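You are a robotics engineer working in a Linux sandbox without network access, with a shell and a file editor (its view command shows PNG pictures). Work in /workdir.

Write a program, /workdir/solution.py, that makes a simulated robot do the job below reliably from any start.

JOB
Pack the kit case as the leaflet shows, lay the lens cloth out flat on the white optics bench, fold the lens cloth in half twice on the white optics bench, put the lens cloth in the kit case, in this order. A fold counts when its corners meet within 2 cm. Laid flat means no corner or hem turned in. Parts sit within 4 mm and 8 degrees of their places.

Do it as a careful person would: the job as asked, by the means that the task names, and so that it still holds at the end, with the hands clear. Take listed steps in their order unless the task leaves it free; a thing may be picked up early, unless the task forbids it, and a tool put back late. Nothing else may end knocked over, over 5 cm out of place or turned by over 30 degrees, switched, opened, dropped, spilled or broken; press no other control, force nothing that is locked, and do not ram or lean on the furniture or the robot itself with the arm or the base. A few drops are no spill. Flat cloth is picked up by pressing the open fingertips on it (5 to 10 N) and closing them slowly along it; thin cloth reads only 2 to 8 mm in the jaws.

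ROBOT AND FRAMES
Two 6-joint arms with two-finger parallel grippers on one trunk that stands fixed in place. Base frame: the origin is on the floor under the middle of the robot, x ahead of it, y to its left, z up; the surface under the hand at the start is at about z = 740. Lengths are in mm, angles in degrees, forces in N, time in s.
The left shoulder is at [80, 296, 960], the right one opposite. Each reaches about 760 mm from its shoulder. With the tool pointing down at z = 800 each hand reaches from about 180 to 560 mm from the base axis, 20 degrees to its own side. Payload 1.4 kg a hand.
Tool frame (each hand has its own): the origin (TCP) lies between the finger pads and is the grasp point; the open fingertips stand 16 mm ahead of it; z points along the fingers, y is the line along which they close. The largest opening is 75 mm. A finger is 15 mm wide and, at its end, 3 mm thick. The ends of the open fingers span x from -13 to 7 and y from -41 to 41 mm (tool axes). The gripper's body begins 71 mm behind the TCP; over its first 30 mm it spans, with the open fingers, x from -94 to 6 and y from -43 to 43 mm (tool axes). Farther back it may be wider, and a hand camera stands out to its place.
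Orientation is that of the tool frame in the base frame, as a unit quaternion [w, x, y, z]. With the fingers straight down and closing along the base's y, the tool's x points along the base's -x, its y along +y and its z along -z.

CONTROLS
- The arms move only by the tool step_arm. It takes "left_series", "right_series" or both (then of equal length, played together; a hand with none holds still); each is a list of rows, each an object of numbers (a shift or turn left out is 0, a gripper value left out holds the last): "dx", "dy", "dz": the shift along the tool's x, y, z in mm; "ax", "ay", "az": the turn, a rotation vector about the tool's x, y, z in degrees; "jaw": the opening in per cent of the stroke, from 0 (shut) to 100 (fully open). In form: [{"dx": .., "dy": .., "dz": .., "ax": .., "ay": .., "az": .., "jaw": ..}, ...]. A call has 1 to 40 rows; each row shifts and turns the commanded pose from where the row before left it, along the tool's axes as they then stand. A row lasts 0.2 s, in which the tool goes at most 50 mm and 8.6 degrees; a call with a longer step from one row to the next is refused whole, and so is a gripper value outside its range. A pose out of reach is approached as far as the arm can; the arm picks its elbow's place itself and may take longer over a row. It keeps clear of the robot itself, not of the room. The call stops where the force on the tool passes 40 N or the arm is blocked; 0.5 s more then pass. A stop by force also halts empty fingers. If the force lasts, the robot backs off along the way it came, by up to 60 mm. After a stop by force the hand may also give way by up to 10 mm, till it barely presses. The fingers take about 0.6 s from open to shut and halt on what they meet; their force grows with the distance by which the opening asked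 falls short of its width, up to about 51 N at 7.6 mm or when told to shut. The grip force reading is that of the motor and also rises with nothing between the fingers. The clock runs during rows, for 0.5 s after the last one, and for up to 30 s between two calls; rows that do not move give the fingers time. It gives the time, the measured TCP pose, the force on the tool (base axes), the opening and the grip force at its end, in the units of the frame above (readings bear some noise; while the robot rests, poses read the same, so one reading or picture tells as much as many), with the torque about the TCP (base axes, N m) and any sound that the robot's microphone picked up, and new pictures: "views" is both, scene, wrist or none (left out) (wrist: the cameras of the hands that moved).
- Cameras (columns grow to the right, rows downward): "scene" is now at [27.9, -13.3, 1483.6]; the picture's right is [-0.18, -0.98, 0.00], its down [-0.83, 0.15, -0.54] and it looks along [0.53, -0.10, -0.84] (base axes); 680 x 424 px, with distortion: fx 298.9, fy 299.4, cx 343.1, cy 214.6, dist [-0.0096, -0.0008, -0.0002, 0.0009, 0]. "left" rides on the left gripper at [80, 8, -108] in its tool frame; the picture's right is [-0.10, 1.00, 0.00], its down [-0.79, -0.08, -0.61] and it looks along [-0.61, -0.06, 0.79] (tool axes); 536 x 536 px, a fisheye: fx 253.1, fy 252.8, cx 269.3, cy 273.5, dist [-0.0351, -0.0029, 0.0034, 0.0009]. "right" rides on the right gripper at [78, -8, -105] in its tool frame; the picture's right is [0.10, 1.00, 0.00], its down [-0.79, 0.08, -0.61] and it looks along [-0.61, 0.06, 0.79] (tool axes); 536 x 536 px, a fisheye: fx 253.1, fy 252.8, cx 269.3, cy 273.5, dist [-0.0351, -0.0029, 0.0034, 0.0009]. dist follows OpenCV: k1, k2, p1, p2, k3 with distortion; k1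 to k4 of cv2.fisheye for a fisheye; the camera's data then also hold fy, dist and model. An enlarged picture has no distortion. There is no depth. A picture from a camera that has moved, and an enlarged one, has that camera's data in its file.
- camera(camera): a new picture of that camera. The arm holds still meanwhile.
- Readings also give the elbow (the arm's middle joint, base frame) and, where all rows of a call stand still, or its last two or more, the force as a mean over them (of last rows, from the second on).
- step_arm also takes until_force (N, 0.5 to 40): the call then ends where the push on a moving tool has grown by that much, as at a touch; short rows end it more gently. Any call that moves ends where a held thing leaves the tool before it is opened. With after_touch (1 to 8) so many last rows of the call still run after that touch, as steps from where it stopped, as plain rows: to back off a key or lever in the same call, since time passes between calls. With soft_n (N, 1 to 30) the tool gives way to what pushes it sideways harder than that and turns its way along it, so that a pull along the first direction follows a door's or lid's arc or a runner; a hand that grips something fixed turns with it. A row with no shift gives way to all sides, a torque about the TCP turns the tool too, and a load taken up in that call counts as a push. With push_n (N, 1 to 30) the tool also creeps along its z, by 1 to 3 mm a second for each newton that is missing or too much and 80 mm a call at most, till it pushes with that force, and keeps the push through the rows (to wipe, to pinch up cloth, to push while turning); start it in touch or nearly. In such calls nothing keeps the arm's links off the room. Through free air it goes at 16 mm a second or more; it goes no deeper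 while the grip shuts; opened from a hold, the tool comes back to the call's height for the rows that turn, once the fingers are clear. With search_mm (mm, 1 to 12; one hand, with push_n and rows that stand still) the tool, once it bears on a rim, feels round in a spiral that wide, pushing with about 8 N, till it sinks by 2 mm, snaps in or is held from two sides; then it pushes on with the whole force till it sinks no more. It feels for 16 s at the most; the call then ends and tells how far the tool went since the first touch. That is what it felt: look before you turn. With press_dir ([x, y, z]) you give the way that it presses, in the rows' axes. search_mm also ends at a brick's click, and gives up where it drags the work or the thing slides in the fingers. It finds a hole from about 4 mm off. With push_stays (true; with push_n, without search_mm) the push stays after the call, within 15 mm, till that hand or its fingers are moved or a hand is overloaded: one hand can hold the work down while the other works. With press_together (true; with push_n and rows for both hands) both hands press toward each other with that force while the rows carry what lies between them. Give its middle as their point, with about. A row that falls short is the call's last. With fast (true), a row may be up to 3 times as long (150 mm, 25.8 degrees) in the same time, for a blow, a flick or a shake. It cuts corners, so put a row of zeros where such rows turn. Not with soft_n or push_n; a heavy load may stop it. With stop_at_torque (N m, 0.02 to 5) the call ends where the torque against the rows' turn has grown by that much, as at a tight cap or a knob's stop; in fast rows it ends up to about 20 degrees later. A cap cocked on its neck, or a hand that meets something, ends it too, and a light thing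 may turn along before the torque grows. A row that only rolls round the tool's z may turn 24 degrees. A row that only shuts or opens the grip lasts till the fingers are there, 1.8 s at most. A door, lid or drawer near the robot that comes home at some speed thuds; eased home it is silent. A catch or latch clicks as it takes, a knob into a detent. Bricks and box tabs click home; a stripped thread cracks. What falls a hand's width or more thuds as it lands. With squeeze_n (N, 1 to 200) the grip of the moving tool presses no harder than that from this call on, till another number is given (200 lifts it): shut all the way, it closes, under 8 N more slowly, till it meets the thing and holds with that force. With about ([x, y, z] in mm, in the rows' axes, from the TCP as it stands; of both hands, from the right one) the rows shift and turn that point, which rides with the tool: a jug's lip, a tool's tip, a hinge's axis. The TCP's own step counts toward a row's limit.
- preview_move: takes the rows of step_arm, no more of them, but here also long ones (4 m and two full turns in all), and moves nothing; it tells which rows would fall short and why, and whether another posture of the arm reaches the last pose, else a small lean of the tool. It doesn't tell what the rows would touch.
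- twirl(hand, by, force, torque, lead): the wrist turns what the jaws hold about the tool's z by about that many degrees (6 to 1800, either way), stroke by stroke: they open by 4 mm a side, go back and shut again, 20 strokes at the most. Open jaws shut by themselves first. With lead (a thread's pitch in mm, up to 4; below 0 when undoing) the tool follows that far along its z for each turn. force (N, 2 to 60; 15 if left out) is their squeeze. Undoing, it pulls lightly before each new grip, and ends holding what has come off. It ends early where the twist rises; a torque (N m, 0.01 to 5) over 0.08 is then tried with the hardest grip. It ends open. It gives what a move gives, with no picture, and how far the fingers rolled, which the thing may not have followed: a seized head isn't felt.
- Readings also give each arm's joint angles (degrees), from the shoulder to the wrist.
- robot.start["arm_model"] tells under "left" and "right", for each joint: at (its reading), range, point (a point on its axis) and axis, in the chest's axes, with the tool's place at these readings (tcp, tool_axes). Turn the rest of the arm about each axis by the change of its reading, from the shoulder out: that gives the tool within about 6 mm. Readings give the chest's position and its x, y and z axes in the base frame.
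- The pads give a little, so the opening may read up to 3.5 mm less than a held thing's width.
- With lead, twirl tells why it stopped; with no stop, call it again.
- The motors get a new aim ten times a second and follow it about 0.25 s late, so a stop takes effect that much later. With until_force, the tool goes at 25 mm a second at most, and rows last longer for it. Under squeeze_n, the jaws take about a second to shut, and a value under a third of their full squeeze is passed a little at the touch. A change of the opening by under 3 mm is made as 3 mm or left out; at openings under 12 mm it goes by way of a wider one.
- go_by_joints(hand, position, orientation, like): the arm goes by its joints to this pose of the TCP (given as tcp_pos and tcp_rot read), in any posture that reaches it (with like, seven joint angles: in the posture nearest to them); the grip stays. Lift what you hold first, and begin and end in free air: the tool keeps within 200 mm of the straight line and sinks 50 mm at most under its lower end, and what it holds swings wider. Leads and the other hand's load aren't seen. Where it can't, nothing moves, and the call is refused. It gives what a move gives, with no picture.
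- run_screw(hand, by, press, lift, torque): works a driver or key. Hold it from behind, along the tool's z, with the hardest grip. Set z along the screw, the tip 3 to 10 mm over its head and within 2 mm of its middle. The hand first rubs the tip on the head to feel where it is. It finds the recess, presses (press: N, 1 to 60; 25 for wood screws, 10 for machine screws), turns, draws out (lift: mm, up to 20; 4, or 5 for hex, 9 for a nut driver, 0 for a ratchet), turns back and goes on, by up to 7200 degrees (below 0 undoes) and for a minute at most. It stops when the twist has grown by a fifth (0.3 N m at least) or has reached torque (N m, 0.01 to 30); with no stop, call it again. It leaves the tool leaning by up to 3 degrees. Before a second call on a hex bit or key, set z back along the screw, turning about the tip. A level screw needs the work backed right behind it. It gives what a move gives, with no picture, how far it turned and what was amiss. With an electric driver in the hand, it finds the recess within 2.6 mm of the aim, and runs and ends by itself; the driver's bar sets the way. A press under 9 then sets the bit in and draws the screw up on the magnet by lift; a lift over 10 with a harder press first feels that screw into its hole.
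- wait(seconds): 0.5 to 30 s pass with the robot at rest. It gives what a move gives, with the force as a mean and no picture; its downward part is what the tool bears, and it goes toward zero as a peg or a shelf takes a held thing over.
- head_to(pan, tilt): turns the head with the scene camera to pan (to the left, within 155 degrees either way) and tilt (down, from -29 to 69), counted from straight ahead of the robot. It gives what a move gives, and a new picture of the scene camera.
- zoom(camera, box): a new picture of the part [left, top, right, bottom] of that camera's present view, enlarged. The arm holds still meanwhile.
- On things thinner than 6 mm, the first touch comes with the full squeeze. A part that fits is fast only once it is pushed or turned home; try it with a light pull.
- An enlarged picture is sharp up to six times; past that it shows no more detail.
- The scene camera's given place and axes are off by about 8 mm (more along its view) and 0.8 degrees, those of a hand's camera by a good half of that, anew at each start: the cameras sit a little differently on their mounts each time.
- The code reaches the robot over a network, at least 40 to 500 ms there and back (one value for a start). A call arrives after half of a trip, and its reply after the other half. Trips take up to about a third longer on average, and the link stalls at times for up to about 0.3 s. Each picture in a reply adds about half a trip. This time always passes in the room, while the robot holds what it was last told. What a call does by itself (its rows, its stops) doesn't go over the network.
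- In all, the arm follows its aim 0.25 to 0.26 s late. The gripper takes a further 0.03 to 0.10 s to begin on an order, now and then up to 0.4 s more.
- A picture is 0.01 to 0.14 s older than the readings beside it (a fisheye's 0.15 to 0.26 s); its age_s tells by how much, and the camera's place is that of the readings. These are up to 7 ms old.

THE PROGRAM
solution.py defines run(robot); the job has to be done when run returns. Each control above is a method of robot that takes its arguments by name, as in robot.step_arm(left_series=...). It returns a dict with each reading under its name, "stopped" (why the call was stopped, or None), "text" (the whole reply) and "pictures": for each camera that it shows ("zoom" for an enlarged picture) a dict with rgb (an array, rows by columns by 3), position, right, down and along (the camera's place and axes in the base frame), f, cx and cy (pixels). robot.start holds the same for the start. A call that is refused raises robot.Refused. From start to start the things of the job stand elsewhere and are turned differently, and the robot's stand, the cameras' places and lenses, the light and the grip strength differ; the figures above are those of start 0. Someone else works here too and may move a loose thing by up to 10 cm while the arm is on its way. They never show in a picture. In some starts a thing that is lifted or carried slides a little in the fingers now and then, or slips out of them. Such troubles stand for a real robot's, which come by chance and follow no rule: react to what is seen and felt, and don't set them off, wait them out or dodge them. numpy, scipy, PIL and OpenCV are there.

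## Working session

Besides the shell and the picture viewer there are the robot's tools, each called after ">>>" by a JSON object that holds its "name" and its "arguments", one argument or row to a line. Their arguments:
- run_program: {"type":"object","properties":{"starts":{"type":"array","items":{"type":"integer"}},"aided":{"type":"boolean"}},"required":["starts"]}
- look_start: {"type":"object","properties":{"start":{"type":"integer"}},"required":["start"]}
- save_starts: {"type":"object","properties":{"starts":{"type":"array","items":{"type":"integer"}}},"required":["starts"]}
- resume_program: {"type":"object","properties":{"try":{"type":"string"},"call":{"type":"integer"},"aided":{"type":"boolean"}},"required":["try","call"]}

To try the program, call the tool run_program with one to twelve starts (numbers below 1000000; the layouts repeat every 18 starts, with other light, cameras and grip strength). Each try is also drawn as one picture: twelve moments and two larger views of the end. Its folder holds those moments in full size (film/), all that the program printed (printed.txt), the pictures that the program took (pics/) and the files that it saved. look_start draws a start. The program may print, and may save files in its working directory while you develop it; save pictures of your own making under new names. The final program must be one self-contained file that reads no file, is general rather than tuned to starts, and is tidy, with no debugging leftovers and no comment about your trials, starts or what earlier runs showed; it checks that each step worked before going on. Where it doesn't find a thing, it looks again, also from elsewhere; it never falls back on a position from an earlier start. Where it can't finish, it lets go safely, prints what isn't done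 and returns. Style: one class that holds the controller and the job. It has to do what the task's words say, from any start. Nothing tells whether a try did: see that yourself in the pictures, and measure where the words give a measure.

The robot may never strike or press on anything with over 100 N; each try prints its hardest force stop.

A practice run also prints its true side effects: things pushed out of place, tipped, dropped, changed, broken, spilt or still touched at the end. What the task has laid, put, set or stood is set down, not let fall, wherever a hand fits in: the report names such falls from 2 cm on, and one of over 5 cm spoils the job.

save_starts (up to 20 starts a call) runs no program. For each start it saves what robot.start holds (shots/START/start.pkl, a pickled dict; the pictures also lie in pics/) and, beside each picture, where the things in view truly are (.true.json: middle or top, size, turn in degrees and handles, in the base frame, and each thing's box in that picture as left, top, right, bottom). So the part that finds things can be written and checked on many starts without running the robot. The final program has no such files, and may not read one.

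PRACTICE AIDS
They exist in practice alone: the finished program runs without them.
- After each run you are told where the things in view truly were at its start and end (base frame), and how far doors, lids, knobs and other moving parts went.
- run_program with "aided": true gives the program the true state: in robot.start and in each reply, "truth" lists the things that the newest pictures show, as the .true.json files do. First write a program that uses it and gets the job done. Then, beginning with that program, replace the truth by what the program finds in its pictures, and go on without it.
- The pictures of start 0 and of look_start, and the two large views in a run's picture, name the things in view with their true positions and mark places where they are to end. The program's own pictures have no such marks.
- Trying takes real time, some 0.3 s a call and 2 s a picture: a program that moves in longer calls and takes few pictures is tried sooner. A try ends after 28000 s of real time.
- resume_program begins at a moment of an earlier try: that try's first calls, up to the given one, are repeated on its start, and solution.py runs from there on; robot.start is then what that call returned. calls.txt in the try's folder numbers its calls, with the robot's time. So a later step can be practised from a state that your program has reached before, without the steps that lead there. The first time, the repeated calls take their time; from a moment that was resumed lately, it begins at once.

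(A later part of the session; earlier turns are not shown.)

```bash
cd /workdir; cat src/00_head.py src/10_core.py src/20_motion.py
```

```text
"""Packs the vision kit, then spreads the lens cloth, folds it twice and stows it in the case.

The arms' readings are off by degrees, so one Kalman filter holds the errors of arms and cameras
together with the poses of all things. It is fed with outlines seen in the pictures.
Lengths are in mm and angles in degrees, joint angles in radians. Poses are 4 x 4 matrices.
"""
import functools
import itertools
from collections import namedtuple

import cv2
import numpy as np
from scipy import ndimage

BENCH = 740.0
SIDE = {"left": 1, "right": -1}
OTHER = {"left": "right", "right": "left"}
UP = np.array([0.0, 0.0, 1.0])


def unit(v):
    v = np.asarray(v, float)
    return v / (np.linalg.norm(v, axis=-1, keepdims=True) + 1e-12)


def length(v):
    return np.linalg.norm(v, axis=-1)


def heading(v):
    return np.degrees(np.arctan2(v[1], v[0]))


def toward(angle):
    return np.array([np.cos(np.radians(angle)), np.sin(np.radians(angle)), 0.0])


def wrap(angle, period=360.0):
    return (angle + period / 2) % period - period / 2


def crossing(a, along_a, b, along_b):
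    """Where two level lines meet."""
    return a + along_a * np.cross(b - a, along_b)[2] / (np.cross(along_a, along_b)[2] + 1e-9)


def at_height(point, z):
    return np.array([point[0], point[1], z], float)


def turn(vector):
    return cv2.Rodrigues(np.radians(np.asarray(vector, float)))[0]


def turn_vector(matrix):
    return np.degrees(cv2.Rodrigues(np.ascontiguousarray(matrix))[0].ravel())


def frame(position=(0, 0, 0), axes=None):
    pose = np.eye(4)
    pose[:3, 3] = position
    if axes is not None:
        pose[:3, :3] = axes
    return pose


def nudge(six):
    return frame(six[:3], turn(six[3:]))


def inverse(pose):
    return frame(-pose[:3, 3] @ pose[:3, :3], pose[:3, :3].T)


def apply(pose, points):
    return np.asarray(points, float) @ pose[:3, :3].T + pose[:3, 3]


def shifted(pose, shift):
    return frame(pose[:3, 3] + shift, pose[:3, :3])


def gap(start, end):
    """The shift and the turn, in base axes, that lead from one pose to another."""
    return end[:3, 3] - start[:3, 3], turn_vector(end[:3, :3] @ start[:3, :3].T)


def blend(start, end, share):
    shift, twist = gap(start, end)
    return frame(start[:3, 3] + share * shift, turn(share * twist) @ start[:3, :3])


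def tool_axes(yaw, tilt=0.0, roll=0.0):
    """Fingers down; tilt swings their tips toward the heading yaw, roll to the left of it."""
    return turn(UP * yaw) @ turn([roll, 0, 0]) @ turn([0, 180 - tilt, 0])


def ring(radius, z):
    angles = np.linspace(0, 2 * np.pi, 32, endpoint=False)
    return np.c_[radius * np.cos(angles), radius * np.sin(angles), np.full(32, z)]


def box(xs, ys, zs):
    return np.array(list(itertools.product(xs, ys, zs)), float)


def filled(piece):
    """Points all over a convex piece."""
    pairs = np.array(list(itertools.combinations(piece, 2)))
    return np.concatenate([piece] + [share * pairs[:, 0] + (1 - share) * pairs[:, 1] for share in (0.25, 0.5, 0.75)])


def outside_box(points, low, high):
    """How far points lie outside of a box; below 0 they are inside."""
    beyond = np.maximum(np.asarray(low) - points, points - np.asarray(high))
    return length(beyond.clip(0)) + beyond.max(-1).clip(max=0)


# Things are unions of convex pieces. Their origin is the middle of the underside.
SHAPES = {
    "case": [box((-148, 148), (-110, 110), (0, 34))],
    "camera": [box((-14.4, 14.4), (-14.4, 14.4), (0, 37.9)), np.r_[ring(13.7, 38), ring(13.7, 50)]],
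    "lens": [np.r_[ring(16.6, 0), ring(17.05, 30), ring(17.05, 44), ring(14.2, 50)]],
    "dust cap": [np.r_[ring(17.1, 0), ring(17.1, 15), ring(16.1, 16)]],
    "lens cap": [np.r_[ring(18, 0), ring(18, 15), ring(17, 16)]],
}
# The straight stretches of the case's rim: middle of the outer edge, heading outward, half length.
CASE_RIM = [((148, 0), 0, 106), ((110, 110), 90, 34), ((110, -110), -90, 34), ((-38, 109.7), 90, 98),
            ((-38, -109.7), -90, 98), ((-147.7, 0), 180, 98), ((71.7, 0), 0, 98)]
PARTS = ("camera", "lens", "dust cap", "lens cap")
CAPS = {"dust cap": "camera", "lens cap": "lens"}
HEIGHT = {name: max(piece[:, 2].max() for piece in pieces) for name, pieces in SHAPES.items()}
# Where each part belongs: on which thing, and where in that thing's frame.
SEATS = {"camera": ("case", (108, 53.5, 4)), "lens": ("case", (108, -53.5, 4)),
         "dust cap": ("camera", (0, 0, 46)), "lens cap": ("lens", (0, 0, 44))}
DEPTH = {"camera": 24, "lens": 24, "dust cap": 4, "lens cap": 6}
TRAY = (-38, 0, 4)
FOAM = 28.0
CLOTH = 290.0
WIDTH = {"camera": 29, "lens": 34, "dust cap": 34, "lens cap": 36}
HUES = {"lens cap": (0, 11), "cloth": (21, 9), "dust cap": (46, 12), "camera": (220, 18)}

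# Coarse brightness patterns in cells of 30 mm: the leaflet's print and the case amid the bench.
LEAFLET_PRINT = ("88888888888889 89869968977985 97799999999988 84477585489678 75686556567557 "
                 "78768778777668 88878435883369 86786443884469 64674447884468 65578768875578")
CASE_PRINT = "999999999 " + "911111119 " * 3 + "933333339 " * 7 + "777777777 999999999"
LEAFLET_SLOPE = np.array([0.454, 0, 0.891])

# The gripper in its tool frame; a finger's y counts from its pad outward.
FINGER_END = np.r_[box((-5.5, 5.5), (0.2, 2), (16,)), box((-8, 7), (0.2, 2.5), (14,)),
                   box((-31,), (1.1, 6.9), (-9,)), box((7,), (0.2, 6.9), (-9,))]
FINGER_ROOT = np.r_[box((-33, 8), (-1, 8), (-8,)), box((-94, 8), (-1, 35), (-70,))]
GRIPPER = [box((-96, 10), (-50, 50), (-105, -68)), box((-80, -10), (-34, 34), (-200, -100))]
TIP = np.array([0.0, 0.0, 16.0])
SHOULDER = np.array([60.0, 300.0, 960.0])
LINKS = (264.0, 252.3, 74.0)
WRIST_TO_TCP = np.array([44.5, 0.0, 166.2])
STIFFNESS = np.array([80e3, 80e3, 80e3, 10e3, 10e3, 10e3])  # N mm per radian
MID_POSTURE = np.array([0.0, 0.5, 1.2, 0.9, 0.0, 0.0])


def joints(hand, pose):
    """Joint angles for a tool pose: yaw, three pitches, wrist swing and roll."""
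    x, z = pose[:3, 0], pose[:3, 2]
    wrist = apply(pose, -WRIST_TO_TCP) - SHOULDER * [1, SIDE[hand], 1]
    yaw = np.arctan2(wrist[1], wrist[0])
    out = np.array([np.cos(yaw), np.sin(yaw), 0])
    across = np.array([-out[1], out[0], 0])
    last = np.arctan2(z @ out, z[2]) % (2 * np.pi)
    reach, rise = wrist @ out - 20 - LINKS[2] * np.sin(last), wrist[2] - LINKS[2] * np.cos(last)
    upper, fore = LINKS[:2]
    elbow = np.arccos(np.clip((reach ** 2 + rise ** 2 - upper ** 2 - fore ** 2) / (2 * upper * fore), -1, 1))
    lift = np.arctan2(reach, rise) - np.arctan2(fore * np.sin(elbow), upper + fore * np.cos(elbow))
    unrolled = np.cos(last) * out - np.sin(last) * UP
    roll = np.arctan2(-unrolled @ pose[:3, 1], unrolled @ x)
    return np.array([yaw, lift, elbow, last - lift - elbow, np.arcsin(np.clip(z @ across, -1, 1)), roll])


def chain(hand, q):
    """The tool pose for these joint angles, and a point and the axis of each joint."""
    out = np.array([np.cos(q[0]), np.sin(q[0]), 0])
    across = np.array([-out[1], out[0], 0])
    points = [SHOULDER * [1, SIDE[hand], 1]]
    points.append(points[0] + 20 * out)
    for pitch, link in zip(np.cumsum(q[1:4]), LINKS):
        along = np.sin(pitch) * out + np.cos(pitch) * UP
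        points.append(points[-1] + link * along)
    x = np.cos(pitch) * out - np.sin(pitch) * UP
    y, z = np.cos(q[4]) * across - np.sin(q[4]) * along, np.cos(q[4]) * along + np.sin(q[4]) * across
    axes = np.array([np.cos(q[5]) * x + np.sin(q[5]) * y, np.cos(q[5]) * y - np.sin(q[5]) * x, z]).T
    pose = frame(points[-1] + axes @ WRIST_TO_TCP, axes)
    return pose, np.array(points + points[-1:]), np.array([UP, across, across, across, -x, z])


def slack(hand, pose):
    """How many degrees the tightest joint is from its limit in this pose, or the wrist from the trunk."""
    q = np.degrees(joints(hand, pose))
    off_trunk = max(apply(pose, -WRIST_TO_TCP)[0] - 238, pose[2, 3] - 940) / 2
    return min(q[2] - 18, 152 - q[2], q[1] + 60, 86 - abs(q[3]), 80 - abs(q[4]), 115 - abs(q[5]), off_trunk)


def to_pixels(view, points):
    """Projects points that are given in the camera's own frame."""
    x, y, z = np.moveaxis(points, -1, 0)
    k = view.get("dist", (0, 0, 0, 0))
    radius = np.hypot(x, y) + 1e-9
    if view.get("model") == "fisheye":
        t = np.minimum(np.arctan2(radius, z), 1.6)
        scale = t * (1 + k[0] * t ** 2 + k[1] * t ** 4 + k[2] * t ** 6 + k[3] * t ** 8) / radius
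    else:
        t = np.minimum(radius / np.maximum(z, 1e-3), 2.0)
        scale = t * (1 + k[0] * t ** 2 + k[1] * t ** 4) / radius
    return np.stack([view["cx"] - 0.5 + view["f"] * x * scale,
                     view["cy"] - 0.5 + view.get("fy", view["f"]) * y * scale], -1)


def to_rays(view, pixels):
    """Unit rays through pixels, in the camera's own frame."""
    pixels = np.asarray(pixels, float)
    x = (pixels[..., 0] + 0.5 - view["cx"]) / view["f"]
    y = (pixels[..., 1] + 0.5 - view["cy"]) / view.get("fy", view["f"])
    fisheye = view.get("model") == "fisheye"
    k = view.get("dist", (0, 0, 0, 0))
    t = radius = np.hypot(x, y) + 1e-9
    for _ in range(6):
        t = radius / (1 + k[0] * t ** 2 + k[1] * t ** 4 + fisheye * (k[2] * t ** 6 + k[3] * t ** 8))
    angle = t if fisheye else np.arctan(t)
    return np.stack([x / radius * np.sin(angle), y / radius * np.sin(angle), np.cos(angle)], -1)


def in_picture(view, pixels, margin=4):
    size = np.array(view["rgb"].shape[1::-1])
    inside = ((pixels > margin) & (pixels < size - 1 - margin)).all(-1)
    if view.get("model") == "fisheye":
        inside &= length(pixels - [view["cx"], view["cy"]]) < size[0] / 2 - 6 - margin
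    return inside


def sample(image, pixels, order=1):
    return ndimage.map_coordinates(image, [pixels[..., 1], pixels[..., 0]], order=order, mode="nearest")


def blur(image, sigma):
    return cv2.GaussianBlur(np.asarray(image, np.float32), (0, 0), sigma)


def disc(radius):
    return cv2.getStructuringElement(cv2.MORPH_ELLIPSE, (2 * int(radius) + 1,) * 2)


def coloured(view, name):
    """Which pixels have the colour of this thing."""
    if "hsv" not in view:
        view["hsv"] = cv2.split(cv2.cvtColor(blur(view["rgb"] / 255.0, 0.6), cv2.COLOR_RGB2HSV))
    hue, saturation, value = view["hsv"]
    if name in HUES:
        return (np.abs(wrap(hue - HUES[name][0])) < HUES[name][1]) & (saturation > 0.42) & (value > 0.1)
    white = np.percentile(value[::4, ::4], 85)
    return value < 0.36 * white if name == "lens" else (value > 0.6 * white) & (saturation < 0.27)


def grid(xs, ys, z=BENCH):
    return np.stack(np.meshgrid(xs, ys, [z], indexing="ij"), -1)[:, :, 0].astype(float)


def silhouette(corners):
    """The corners of a convex piece that lie on its outline as seen from the origin, in order."""
    axis = unit(unit(corners).mean(0))
    right = unit(np.cross([0.01, 1, 0.02], axis))
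    flat = np.c_[corners @ right, corners @ np.cross(axis, right)] / np.maximum(corners @ axis, 1)[:, None]
    return cv2.convexHull((1000 * flat).astype(np.float32), returnPoints=False)[:, 0]


def beyond_outline(rim, rays):
    """The angle (radians) by which rays pass outside of an outline; below 0 they hit the piece."""
    return -(rays @ unit(np.cross(rim, np.roll(rim, -1, 0))).T).min(-1)


Corner = namedtuple("Corner", "tip out flaw")
Sheet = namedtuple("Sheet", "far_left near_left near_right far_right")
# The inner finger comes down on the cloth at the spot, the outer one a span from it toward the heading out.
Pinch = namedtuple("Pinch", "spot out yaw span", defaults=(48,))


class Setback(Exception):
    """A step did not work out and has to be begun again."""


class KitPacker:
    def __init__(self, robot):
        self.robot = robot
        self.reply = robot.start
        self.random = np.random.default_rng(0)
        self.mean, self.cov, self.slots = np.zeros(0), np.zeros((0, 0)), {}
        self.things, self.clicked = {}, set()
        self.leaflet = self.front_edge = self.at_work = None
        self.folds = -1
        self.aim = {hand: self.read_pose(hand) for hand in SIDE}
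        self.aim_known = {hand: True for hand in SIDE}
        self.posture = {hand: joints(hand, self.aim[hand]) for hand in SIDE}
        self.scene = self.view(robot.start, "scene")
        self.reset("scene mount", [6, 6, 10, 0.6, 0.6, 0.6])
        for hand in SIDE:
            self.reset(hand + " mount", [3, 3, 5, 0.4, 0.4, 0.4])
            self.reset(hand + " zero", [1.5, 1.5, 2.5, 2.5, 2.5, 1.5])
            self.reset(hand + " gain", [0.6, 1, 1, 1, 0.6, 0.3])
            self.reset(hand + " base", [10, 6, 5, 0.4, 0.8, 0.2])
            self.reset(hand + " play", self.PLAY)

    # ------------------------------------------------------------------ calls and pictures

    def call(self, control, **arguments):
        reply = getattr(self.robot, control)(**arguments)
        if "left_tcp_pos" in reply:
            self.reply = reply
            for hand in SIDE:
                posture = joints(hand, self.read_pose(hand))
                self.forget_play(hand, length(posture - self.posture[hand]))
                self.posture[hand] = posture
        return reply

    def read_pose(self, hand):
        w, *xyz = self.reply[hand + "_tcp_rot"]
        angle = 2 * np.degrees(np.arctan2(length(xyz), w))
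        return frame(self.reply[hand + "_tcp_pos"], turn(unit(xyz) * angle))

    def opening(self, hand):
        return self.reply[hand + "_opening"]

    @staticmethod
    def view(reply, camera, key=None):
        return dict(reply["pictures"][key or camera], camera=camera)

    def picture(self, camera):
        return self.view(self.call("camera", camera=camera), camera)

    def face(self, point):
        way = np.asarray(point) - [0, 0, self.scene["position"][2]]
        tilt = np.clip(np.degrees(np.arctan2(-way[2], length(way[:2]) - 30)), 0, 66)
        self.scene = self.view(self.call("head_to", pan=float(heading(way)), tilt=float(tilt)), "scene")

    def close_up(self, points):
        """An enlarged picture of the scene camera that just holds these points."""
        if not in_picture(self.scene, self.project(self.scene, points), 12).all():
            self.face(np.mean(points, 0))
        pixels = self.project(self.scene, points)
        size = np.array(self.scene["rgb"].shape[1::-1])
        half = size / 2 * np.clip((np.ptp(pixels, axis=0) / size).max(), 1 / 7, 1)
        middle = np.clip((pixels.min(0) + pixels.max(0)) / 2, half, size - half)
        edges = [int(round(v)) for v in np.r_[middle - half, middle + half]]
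        return self.view(self.call("zoom", camera="scene", box=edges), "scene", "zoom")

    # ------------------------------------------------------------------ the filter

    PLAY = np.array([1.0, 1.0, 1.0, 0.25, 0.25, 0.25])

    def reset(self, name, spread):
        """Starts the six error terms of this name anew."""
        if name not in self.slots:
            self.slots[name] = np.arange(6) + len(self.mean)
            self.mean, self.cov = np.pad(self.mean, (0, 6)), np.pad(self.cov, (0, 6))
< truncated lines 362-536 >
...name, number) == ("camera", 0))] = "blue"
                    free &= apart | (kind != "dark") & (apply(self.pose(name, mean), points)[:, 2] > BENCH + FOAM)
                elif other != index:
                    free &= apart
            columns.append((np.full(free.sum(), names.index(name)), points[free], along[free], kind[free]))
        return [np.concatenate(column) for column in zip(*columns)]

    @staticmethod
    def shades(view):
        """For each kind of edge an image that rises outward across it, or peaks on it if it is a ridge."""
        if "shades" not in view:
            light = blur((view["rgb"] / 255.0) ** 2.2, 0.7)
            light /= np.percentile(light[::4, ::4], 90, axis=(0, 1)).astype(np.float32) + 1e-3
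            red, _, blue = cv2.split(light)
            view["shades"] = {"dark": light.min(2), "ridge": np.sqrt(light.min(2) + 0.01), "warm": blue - red,
                              "blue": 2 * blur(np.sqrt(red + 0.05) - np.sqrt(blue + 0.05), 0.7)}
        return view["shades"]

    def find_edges(self, view, pixels, normals, kind, reach):
        """How far along each normal the nearest strong edge of its kind lies, and whether there is one."""
        steps = np.arange(-reach.max() - 4, reach.max() + 4.1, 0.5)
        track = pixels[:, None] + normals[:, None] * steps[:, None]
        profile = np.zeros(track.shape[:2])
        for key, image in self.shades(view).items():
            profile[kind == key] = sample(image, track[kind == key])
        inner, middle, outer = profile[:, :-12], profile[:, 6:-6], profile[:, 12:]
        strength = profile[:, 8:-4] - profile[:, 4:-8]
        strength = np.where(kind[:, None] == "ridge", 1.5 * (middle - np.maximum(inner, outer)), strength)
        steps = steps[6:-6]
        near = np.exp(-0.5 * (steps / (1.3 * reach[:, None])) ** 2) * (np.abs(steps) <= reach[:, None])
        best, rows = np.clip(np.argmax(strength * near, 1), 1, len(steps) - 2), np.arange(len(pixels))
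        before, peak, after = (strength[rows, best + i] for i in (-1, 0, 1))
        fraction = np.clip(0.25 * (before - after) / np.minimum(before - 2 * peak + after, -1e-6), -0.5, 0.5)
        clear = (kind != "dark") | (outer[rows, best] > 1.5 * inner[rows, best])
        return steps[best] + fraction, clear & (peak > 0.04)

    def match(self, view, names, terms, start, reaches):
        """Pulls the outlines onto the picture's edges, searching less widely each round."""
        def relatives(mean):
            from_base = inverse(self.eye(view, mean))
            return np.array([(from_base @ self.pose(name, mean))[:3] for name in names])

        def moved(step):
            mean = self.mean.copy()
            mean[terms] += step
            return mean

        prior = self.cov[np.ix_(terms, terms)]
        stiffness = np.linalg.inv(prior + 1e-9 * np.eye(len(terms)))
        step = start
        slopes = np.array([relatives(moved(step + 0.01 * e)) for e in np.eye(len(terms))])
        slopes = (slopes - relatives(moved(step))) / 0.01
        for number, widest in enumerate(reaches):
            if number % 2 == 0:
                owner, places, tangents, kind = self.outline(view, names, moved(step))
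                if len(owner) < 6:
                    return None
                places = np.c_[places, np.ones(len(owner))]
                shifts = np.einsum("tnij,nj->nit", slopes[:, owner], places)
            relative = relatives(moved(step))[owner]
            seen = np.einsum("nij,nj->ni", relative, places)
            pixels = to_pixels(view, seen)
            lens = np.stack([to_pixels(view, seen + 0.01 * e) - pixels for e in np.eye(3)], -1) / 0.01
            normals = unit(np.einsum("nij,njk,nk->ni", lens, relative[:, :, :3], tangents))[:, ::-1] * [1, -1]
            flow = lens @ shifts
            jacobian = np.einsum("ni,nit->nt", normals, flow)
            noise = np.hypot(0.5, 0.45 * view["f"] / length(seen))
            spread = np.sqrt(((jacobian @ prior) * jacobian).sum(1))
            reach = np.minimum(3 * spread, widest) + 2.5 * noise
            offset, found = self.find_edges(view, pixels, normals, kind, reach)
            for _ in range(4):
                weight = found / (1 + (offset / (0.4 * reach)) ** 2) ** 2 / (0.7 * reach) ** 2
                information = jacobian.T @ (jacobian * weight[:, None])
                change = np.linalg.solve(information + stiffness, jacobian.T @ (weight * offset) - stiffness @ step)
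                step, offset = step + change, offset - jacobian @ change
        hit = found & (np.abs(offset) < 1.3 * noise)
        counts = {name: (int(hit[owner == i].sum()), int((owner == i).sum())) for i, name in enumerate(names)}
        return dict(step=step, information=information, counts=counts, pixels=pixels, normals=normals, flow=flow,
                    kind=kind, score=hit.sum() - 0.3 * (~hit).sum() - 0.3 * step @ stiffness @ step)

    def likely_starts(self, view, terms, fit, count):
        """Draws from the filter's doubt the steps that lay the outlines best on the blurred picture."""
        values, vectors = np.linalg.eigh(self.cov[np.ix_(terms, terms)])
        steps = 1.2 * (self.random.normal(size=(3000, len(terms))) * np.sqrt(np.maximum(values, 0))) @ vectors.T
        pixels = fit["pixels"][::2] + np.einsum("nit,st->sni", fit["flow"][::2], steps)
        across = 5 * fit["normals"][::2]
        image = blur(self.shades(view)["dark"], 4)
        score = np.clip(sample(image, pixels + across, 0) - sample(image, pixels - across, 0), -0.1, 0.3).sum(1)
        return steps[np.argsort(-score)[:count]]

    def observe(self, view, names=None, starts=0):
        """Fits the outlines of things to a picture and updates the filter.

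        Returns for each thing in view the share of its outline that was found. Things that do not
        fit are left out of the update. With starts, that many other first guesses are tried too.
        """
        own = [view["camera"]] if view["camera"] in SIDE else []
        names = list(self.things if names is None else names)
        names += [hand for hand in own if self.reply[hand + "_grip_force"] < 5]
        shares = {}
        while names:
            terms = set(self.slots[view["camera"] + " mount"])
            terms = sorted(terms.union(*(self.terms(name) for name in names + own)))
            guesses = [np.zeros(len(terms))]
            if starts:
                first = self.match(view, names, terms, guesses[0], (0,))
                guesses += list(self.likely_starts(view, terms, first, starts)) if first else []
            fits = [self.match(view, names, terms, guess, (14, 10, 6, 3, 1, 0, 0)) for guess in guesses]
            fit = max(filter(None, fits), key=lambda f: f["score"], default=None)
            if fit is None:
                break
            shares.update({name: hits / count for name, (hits, count) in fit["counts"].items() if count >= 8})
            wrong = [name for name in names if shares.get(name, 1) < 0.45]
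            if not wrong:
                self.absorb(terms, fit["step"], fit["information"])
                break
            names = [name for name in names if name not in wrong]
        return shares


    # ------------------------------------------------------------------ motion

    def command_for(self, hand, target):
        """The pose to ask of an arm so that its tool truly gets to the target."""
        pose = target
        for _ in range(4):
            posture = joints(hand, pose)
            pose = chain(hand, posture)[0] @ inverse(self.true_pose(hand, posture, self.mean)) @ target
        return pose

    def leeway(self, hand, target):
        return slack(hand, self.command_for(hand, target))

    def first_in_reach(self, hand, poses, margin):
        return next((pose for pose in poses if slack(hand, pose) > -19 and self.leeway(hand, pose) > margin), None)

    def leaning(self, hand, pose, margin=0):
        """The pose, leant about the fingertips away from the shoulder as far as the reach needs."""
        tip = apply(pose, TIP)
        across = toward(heading(tip - SHOULDER * [1, SIDE[hand], 1]) - 90)
        leant = (frame(tip, turn(lean * across) @ pose[:3, :3]) @ frame(-TIP) for lean in range(0, 91, 3))
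        reached = self.first_in_reach(hand, leant, margin)
        return pose if reached is None else reached

    def clearance(self, points, ignore=()):
        """The least distance from these points to the leaflet and to the things on the bench."""
        sheet = self.leaflet @ frame(axes=turn([0, np.degrees(np.arcsin(LEAFLET_SLOPE[0])), 0]))
        gaps = [outside_box(apply(inverse(sheet), points), (-4, -216, -100), (200, 216, 304))]
        for name in set(self.things) - set(ignore):
            local = apply(inverse(self.pose(name)), points)
            if name == "case":
                hollow = outside_box(local - TRAY, (-103, -103, -200), (103, 103, 900))
                gaps.append(np.maximum(outside_box(local, *SHAPES[name][0][[0, -1]]), -hollow))
            else:
                gaps.append(outside_box(np.c_[length(local[:, :2]), local[:, 2]], (-19, -9), (19, HEIGHT[name])))
        return np.min(gaps)

    def over_tray(self, points, margin=0):
        return np.abs(apply(inverse(self.pose("case")), points) - TRAY)[..., :2].max() < 107 + margin

    def ground(self, point):
        """The place under a point on the bench or on the tray's floor."""
        return at_height(point, BENCH + TRAY[2] * self.over_tray(point))

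    def hand_points(self, hand, opening):
        """Points all over a hand, in its tool frame."""
        fingers = [(FINGER_END + [0, opening / 2, 0]) * [1, side, 1] for side in (1, -1)]
        return np.concatenate([filled(piece) for piece in fingers + self.hand_bulk(hand, opening)])

    def move(self, paths, pace=40, relative=False, **options):
        """Leads hands through lists of true poses.

        With relative, each arm keeps its present lag behind its command, so that small steps come true.
        """
        ways = {}
        for hand, path in paths.items():
            lag, twist = gap(self.read_pose(hand), self.aim[hand]) if relative else np.zeros((2, 3))
            commands = [self.command_for(hand, self.leaning(hand, pose)) for pose in path]
            ways[hand] = [frame(c[:3, 3] + lag, turn(twist) @ c[:3, :3]) for c in commands]
        return self.follow(ways, pace, **options)

    def follow(self, commands, pace, jaw=None, rest=0, **options):
        """Goes through lists of commanded poses; pace is the longest row, jaw the opening in mm."""
        ways = {hand: [self.aim[hand], *way] for hand, way in commands.items()}
        legs = np.array([[length(np.array(gap(a, b))) for a, b in zip(way, way[1:])] for way in ways.values()])
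        counts = np.ceil((legs / [pace, 8]).max((0, 2)) + 1e-6).astype(int)
        steps = {hand: [blend(a, b, (i + 1) / n) for a, b, n in zip(way, way[1:], counts) for i in range(n)]
                 + way[-1:] * rest for hand, way in ways.items()}
        for first in range(0, counts.sum() + rest, 40):
            batch = {hand: poses[first:first + 40] for hand, poses in steps.items()}
            reply = self.play(batch, [] if jaw is None else [jaw], **options)
            if reply["stopped"]:
                break
        return reply

    def play(self, steps, openings, **options):
        """Sends one call's rows and keeps track of the commanded poses."""
        series = {}
        for hand, poses in steps.items():
            poses.insert(0, self.aim[hand])
            changes = [inverse(a) @ b for a, b in zip(poses, poses[1:])]
            rows = [np.r_[change[:3, 3], turn_vector(change[:3, :3])].round(4).tolist() for change in changes]
            series[hand + "_series"] = [dict(zip(("dx", "dy", "dz", "ax", "ay", "az"), row)) for row in rows]
            for row, opening in zip(series[hand + "_series"], openings):
                row["jaw"] = float(opening / 0.75)
        reply = self.call("step_arm", **series, **options)
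        if any("out of reach" in key for key in reply):
            reply["stopped"] = reply["stopped"] or "out of reach"
        for hand, poses in steps.items():
            read = self.read_pose(hand)
            if "now the measured one" in (reply["stopped"] or ""):
                self.aim[hand], self.aim_known[hand] = read, False
            elif reply["stopped"] or "push_n" in options:
                nearest = min(poses, key=lambda pose: length(np.array(gap(pose, read))) @ [1, 2])
                self.aim[hand], self.aim_known[hand] = frame(read[:3, 3], nearest[:3, :3]), False
            else:
                self.aim[hand] = poses[-1]
        return reply

    def go(self, hand, *poses, **options):
        return self.move({hand: poses}, **options)

    def travel(self, paths, **options):
        """A move that ends in free air, where the readings tell what the arms have been commanded."""
        reply = self.move(paths, **options)
        if reply["stopped"]:
            raise Setback("the move was stopped: " + reply["stopped"])
        for hand in paths:
            if not self.aim_known[hand]:
                self.aim[hand], self.aim_known[hand] = self.read_pose(hand), True
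        return reply

    def loaded(self, hand, command, point, force):
        """The command under which the soft arm stays in a pose while it exerts a force at a point of its tool."""
        posture = joints(hand, command)
        _, pivots, axes = chain(hand, posture)
        return chain(hand, posture + np.cross(axes, apply(command, point) - pivots) @ force / STIFFNESS)[0]

    def press(self, poses, point, forces, **options):
        """Hands press straight down with one force after the other; point is where, in the tool frame."""
        steps = {hand: [self.loaded(hand, self.command_for(hand, pose), point, -force * UP) for force in forces]
                 for hand, pose in poses.items()}
        return self.follow(steps, 10, **options)

    def grip(self, hands, *openings, **options):
        rows = [{"jaw": opening / 0.75} for opening in openings]
        return self.call("step_arm", **{hand + "_series": rows for hand in hands}, **options)

    def rise(self, hands, height, **options):
        """Lifts hands straight up, to this height of the TCP at the least."""
        return self.travel({hand: [shifted(self.pose(hand), UP * max(0, height - self.place(hand)[2]))]
                            for hand in hands}, **options)

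    def park(self, hands, **options):
        """Takes hands out of the scene camera's sight."""
        spots = {hand: frame([250, 520 * SIDE[hand], 980], tool_axes(30 * SIDE[hand])) for hand in hands}
        paths = {hand: [shifted(self.pose(hand), UP * max(0, 870 - self.place(hand)[2])), spot]
                 for hand, spot in spots.items() if length(spot[:3, 3] - self.place(hand)) > 50}
        if paths:
            self.travel(paths, pace=48, **options)
```

```bash
cd /workdir; sed -n 76,255p src/10_core.py
```

```text
    PLAY = np.array([1.0, 1.0, 1.0, 0.25, 0.25, 0.25])

    def reset(self, name, spread):
        """Starts the six error terms of this name anew."""
        if name not in self.slots:
            self.slots[name] = np.arange(6) + len(self.mean)
            self.mean, self.cov = np.pad(self.mean, (0, 6)), np.pad(self.cov, (0, 6))
        slot = self.slots[name]
        self.mean[slot] = self.cov[slot] = self.cov[:, slot] = 0
        self.doubt(name, spread)

    def doubt(self, name, spread):
        slot = self.slots[name]
        self.cov[slot, slot] += np.square(spread)

    def belief(self):
        return self.mean.copy(), self.cov.copy(), dict(self.things), dict(self.slots)

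    def restore(self, belief):
        self.mean, self.cov, self.things, self.slots = (item.copy() for item in belief)

    def forget_play(self, hand, travel):
        """What the arm's model leaves unexplained holds only near the posture where it was seen."""
        slot, kept = self.slots[hand + " play"], np.exp(-travel / 0.7)
        self.mean[slot] *= kept
        self.cov[slot] *= kept
        self.cov[:, slot] *= kept
        self.doubt(hand + " play", self.PLAY * np.sqrt(1 - kept ** 2))

    def put(self, name, pose, spread, parent=None):
        """Notes that a thing is about at this pose, and rides with a hand or another thing if given."""
        self.things[name] = (parent, inverse(self.pose(parent)) @ pose)
        self.reset(name, spread)

    def true_pose(self, hand, posture, mean):
        zero, gain, base, play = (mean[self.slots[hand + term]] for term in (" zero", " gain", " base", " play"))
        pose = chain(hand, posture + np.radians(zero + gain * (posture - MID_POSTURE)))[0]
        foot = SHOULDER * [1, SIDE[hand], 1]
        return shifted(nudge(base) @ shifted(pose, -foot), foot) @ nudge(play)

    def pose(self, name, mean=None):
        """The true pose of a hand or a thing."""
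        mean = self.mean if mean is None else mean
        if name is None:
            return np.eye(4)
        if name in SIDE:
            return self.true_pose(name, self.posture[name], mean)
        parent, pose = self.things[name]
        return self.pose(parent, mean) @ pose @ nudge(mean[self.slots[name]])

    def place(self, name):
        return self.pose(name)[:3, 3]

    def terms(self, name):
        """The filter's entries on which the pose of a hand or a thing depends."""
        if name in SIDE:
            return [i for term in (" zero", " gain", " base", " play") for i in self.slots[name + term]]
        return list(self.slots[name]) + self.terms(self.things[name][0]) if name in self.things else []

    def eye(self, view, mean=None):
        """The true pose of the camera that took a picture; a hand must not have moved since."""
        mean = self.mean if mean is None else mean
        camera = view["camera"]
        if "mount" not in view:
            axes = turn(turn_vector(np.array([view["right"], view["down"], view["along"]], float).T))
            view["mount"] = frame(view["position"], axes)
            if camera in SIDE:
                view["mount"] = inverse(self.read_pose(camera)) @ view["mount"]
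        carrier = self.pose(camera if camera in SIDE else None, mean)
        return carrier @ view["mount"] @ nudge(mean[self.slots[camera + " mount"]])

    def project(self, view, points):
        return to_pixels(view, apply(inverse(self.eye(view)), points))

    def on_level(self, view, pixels, z=BENCH):
        """Where the rays through these pixels meet a level plane."""
        eye = self.eye(view)
        rays = to_rays(view, pixels) @ eye[:3, :3].T
        return eye[:3, 3] + rays * ((z - eye[2, 3]) / np.minimum(rays[..., 2:], -1e-3))

    def absorb(self, terms, step, information):
        """Takes over a fit that moved these terms by step and gained this information on them."""
        prior = self.cov[np.ix_(terms, terms)]
        link = self.cov[:, terms]
        self.mean = self.mean + link @ np.linalg.solve(prior + 1e-9 * np.eye(len(terms)), step)
        self.cov = self.cov - link @ np.linalg.solve(np.eye(len(terms)) + information @ prior, information) @ link.T
        self.cov = (self.cov + self.cov.T) / 2

    # ------------------------------------------------------------------ outlines

    def pieces(self, name):
        """The convex pieces of a thing or of a hand's finger ends, in its own frame."""
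        if name in SIDE:
            return [(FINGER_END + [0, self.opening(name) / 2, 0]) * [1, side, 1] for side in (1, -1)]
        return SHAPES[name]

    def hand_bulk(self, hand, opening):
        """Generous convex pieces round a gripper and, last, its camera, in the tool frame."""
        roots = [(FINGER_ROOT + [0, opening / 2, 0]) * [1, side, 1] for side in (1, -1)]
        return roots + GRIPPER + [box((-10, 108), 8 * SIDE[hand] + np.array([-15, 15]), (-140, -98))]

    def robot_bulk(self, camera):
        """Convex pieces of the robot that may hide things from a camera, in the base frame."""
        bulk = []
        for hand in SIDE:
            pieces = self.hand_bulk(hand, self.opening(hand))
            bulk += [apply(self.pose(hand), piece) for piece in (pieces[:-1] if hand == camera else pieces)]
            if hand != camera:
                points, cube = chain(hand, self.posture[hand])[1], box(*[(-48, 48)] * 3)
                bulk += [np.r_[cube + a, cube + b, cube + a + 50 * UP] for a, b in zip(points[1:4], points[2:5])]
        return bulk

    def hidden(self, view, points):
        """Which points the robot or the leaflet hides in a picture."""
        from_base = inverse(self.eye(view))
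        rays = unit(apply(from_base, points))
        sheet = apply(self.leaflet, [up * LEAFLET_SLOPE + [0, y, 0] for up in (30, 300) for y in (-210, 210)])
        rims = [apply(from_base, piece) for piece in self.robot_bulk(view["camera"]) + [sheet]]
        return np.any([beyond_outline(rim[silhouette(rim)], rays) < 0 for rim in rims], 0)

    @staticmethod
    def case_marks(eye, focal):
        """Edges on the case's rim; the foot of the case is lost in its shadow."""
        marks = []
        for middle, angle, half in CASE_RIM:
            along, by_foam = toward(angle - 90), middle == CASE_RIM[-1][0]
            for point in at_height(middle, 34) + np.arange(-half, half, 6.0)[:, None] * along:
                wall = focal * 34 * (eye - point) @ toward(angle) / length(eye - point) ** 2
                if wall < 0:
                    marks.append((point, -along if by_foam else along, "dark"))
                elif wall > 5:
                    marks.append((point - 1.4 * toward(angle), along, "ridge"))
        return marks

    @staticmethod
    def lens_marks(eye, shaded):
        """The edge of the lens's glass and its bright ring, which also show against the dark case."""
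        marks = []
        for angle in range(0, 360, 10):
            out, along = toward(angle), toward(angle - 90)
            if unit(eye - 50 * UP)[2] > 0.65 and not shaded:
                marks.append((11.7 * out + 50 * UP, along, "blue"))
            if unit(eye - 17 * out - 30 * UP) @ out > 0.2:
                marks.append((17 * out + 29.5 * UP, along, "ridge"))
        return marks

    @staticmethod
    def outline_marks(rim):
        sides = np.roll(rim, -1, 0) - rim
        run = np.r_[0, np.cumsum(length(sides))]
        marks = np.arange(0.5, run[-1], 2.5)
        return [(rim[i] + unit(sides[i]) * (mark - run[i]), unit(sides[i]), "dark")
                for mark, i in zip(marks, np.searchsorted(run, marks) - 1)]

    def outline(self, view, names, mean):
        """Points on the free edges of these things: owner, place and tangent in its frame, kind of edge."""
        from_base = inverse(self.eye(view, mean))
        rims = []
        for name in list(self.things) + list(SIDE):
            relative = from_base @ self.pose(name, mean)
            for number, piece in enumerate(self.pieces(name)):
                rims.append((name, number, relative, piece[silhouette(apply(relative, piece))]))
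        bulk = [apply(inverse(self.eye(view)), piece) for piece in self.robot_bulk(view["camera"])]
        screens = [(name, apply(relative, rim)) for name, _, relative, rim in rims]
        screens += [(None, piece[silhouette(piece)]) for piece in bulk]
        columns = []
        for index, (name, number, relative, rim) in enumerate(rims):
            if name not in names:
                continue
            eye = inverse(relative)[:3, 3]
            marks = self.case_marks(eye, view["f"]) if name == "case" else self.outline_marks(rim)
            if name == "lens":
                marks += self.lens_marks(eye, self.things[name][0] in SIDE)
            points, along, kind = map(np.array, zip(*marks))
            seen, kind = apply(relative, points), kind.astype("U5")
            free = in_picture(view, to_pixels(view, seen))
            for other, (screen_name, screen) in enumerate(screens):
                apart = beyond_outline(screen, unit(seen)) > 3 / view["f"]
                if name in CAPS and screen_name in ("case", CAPS[name]):
```

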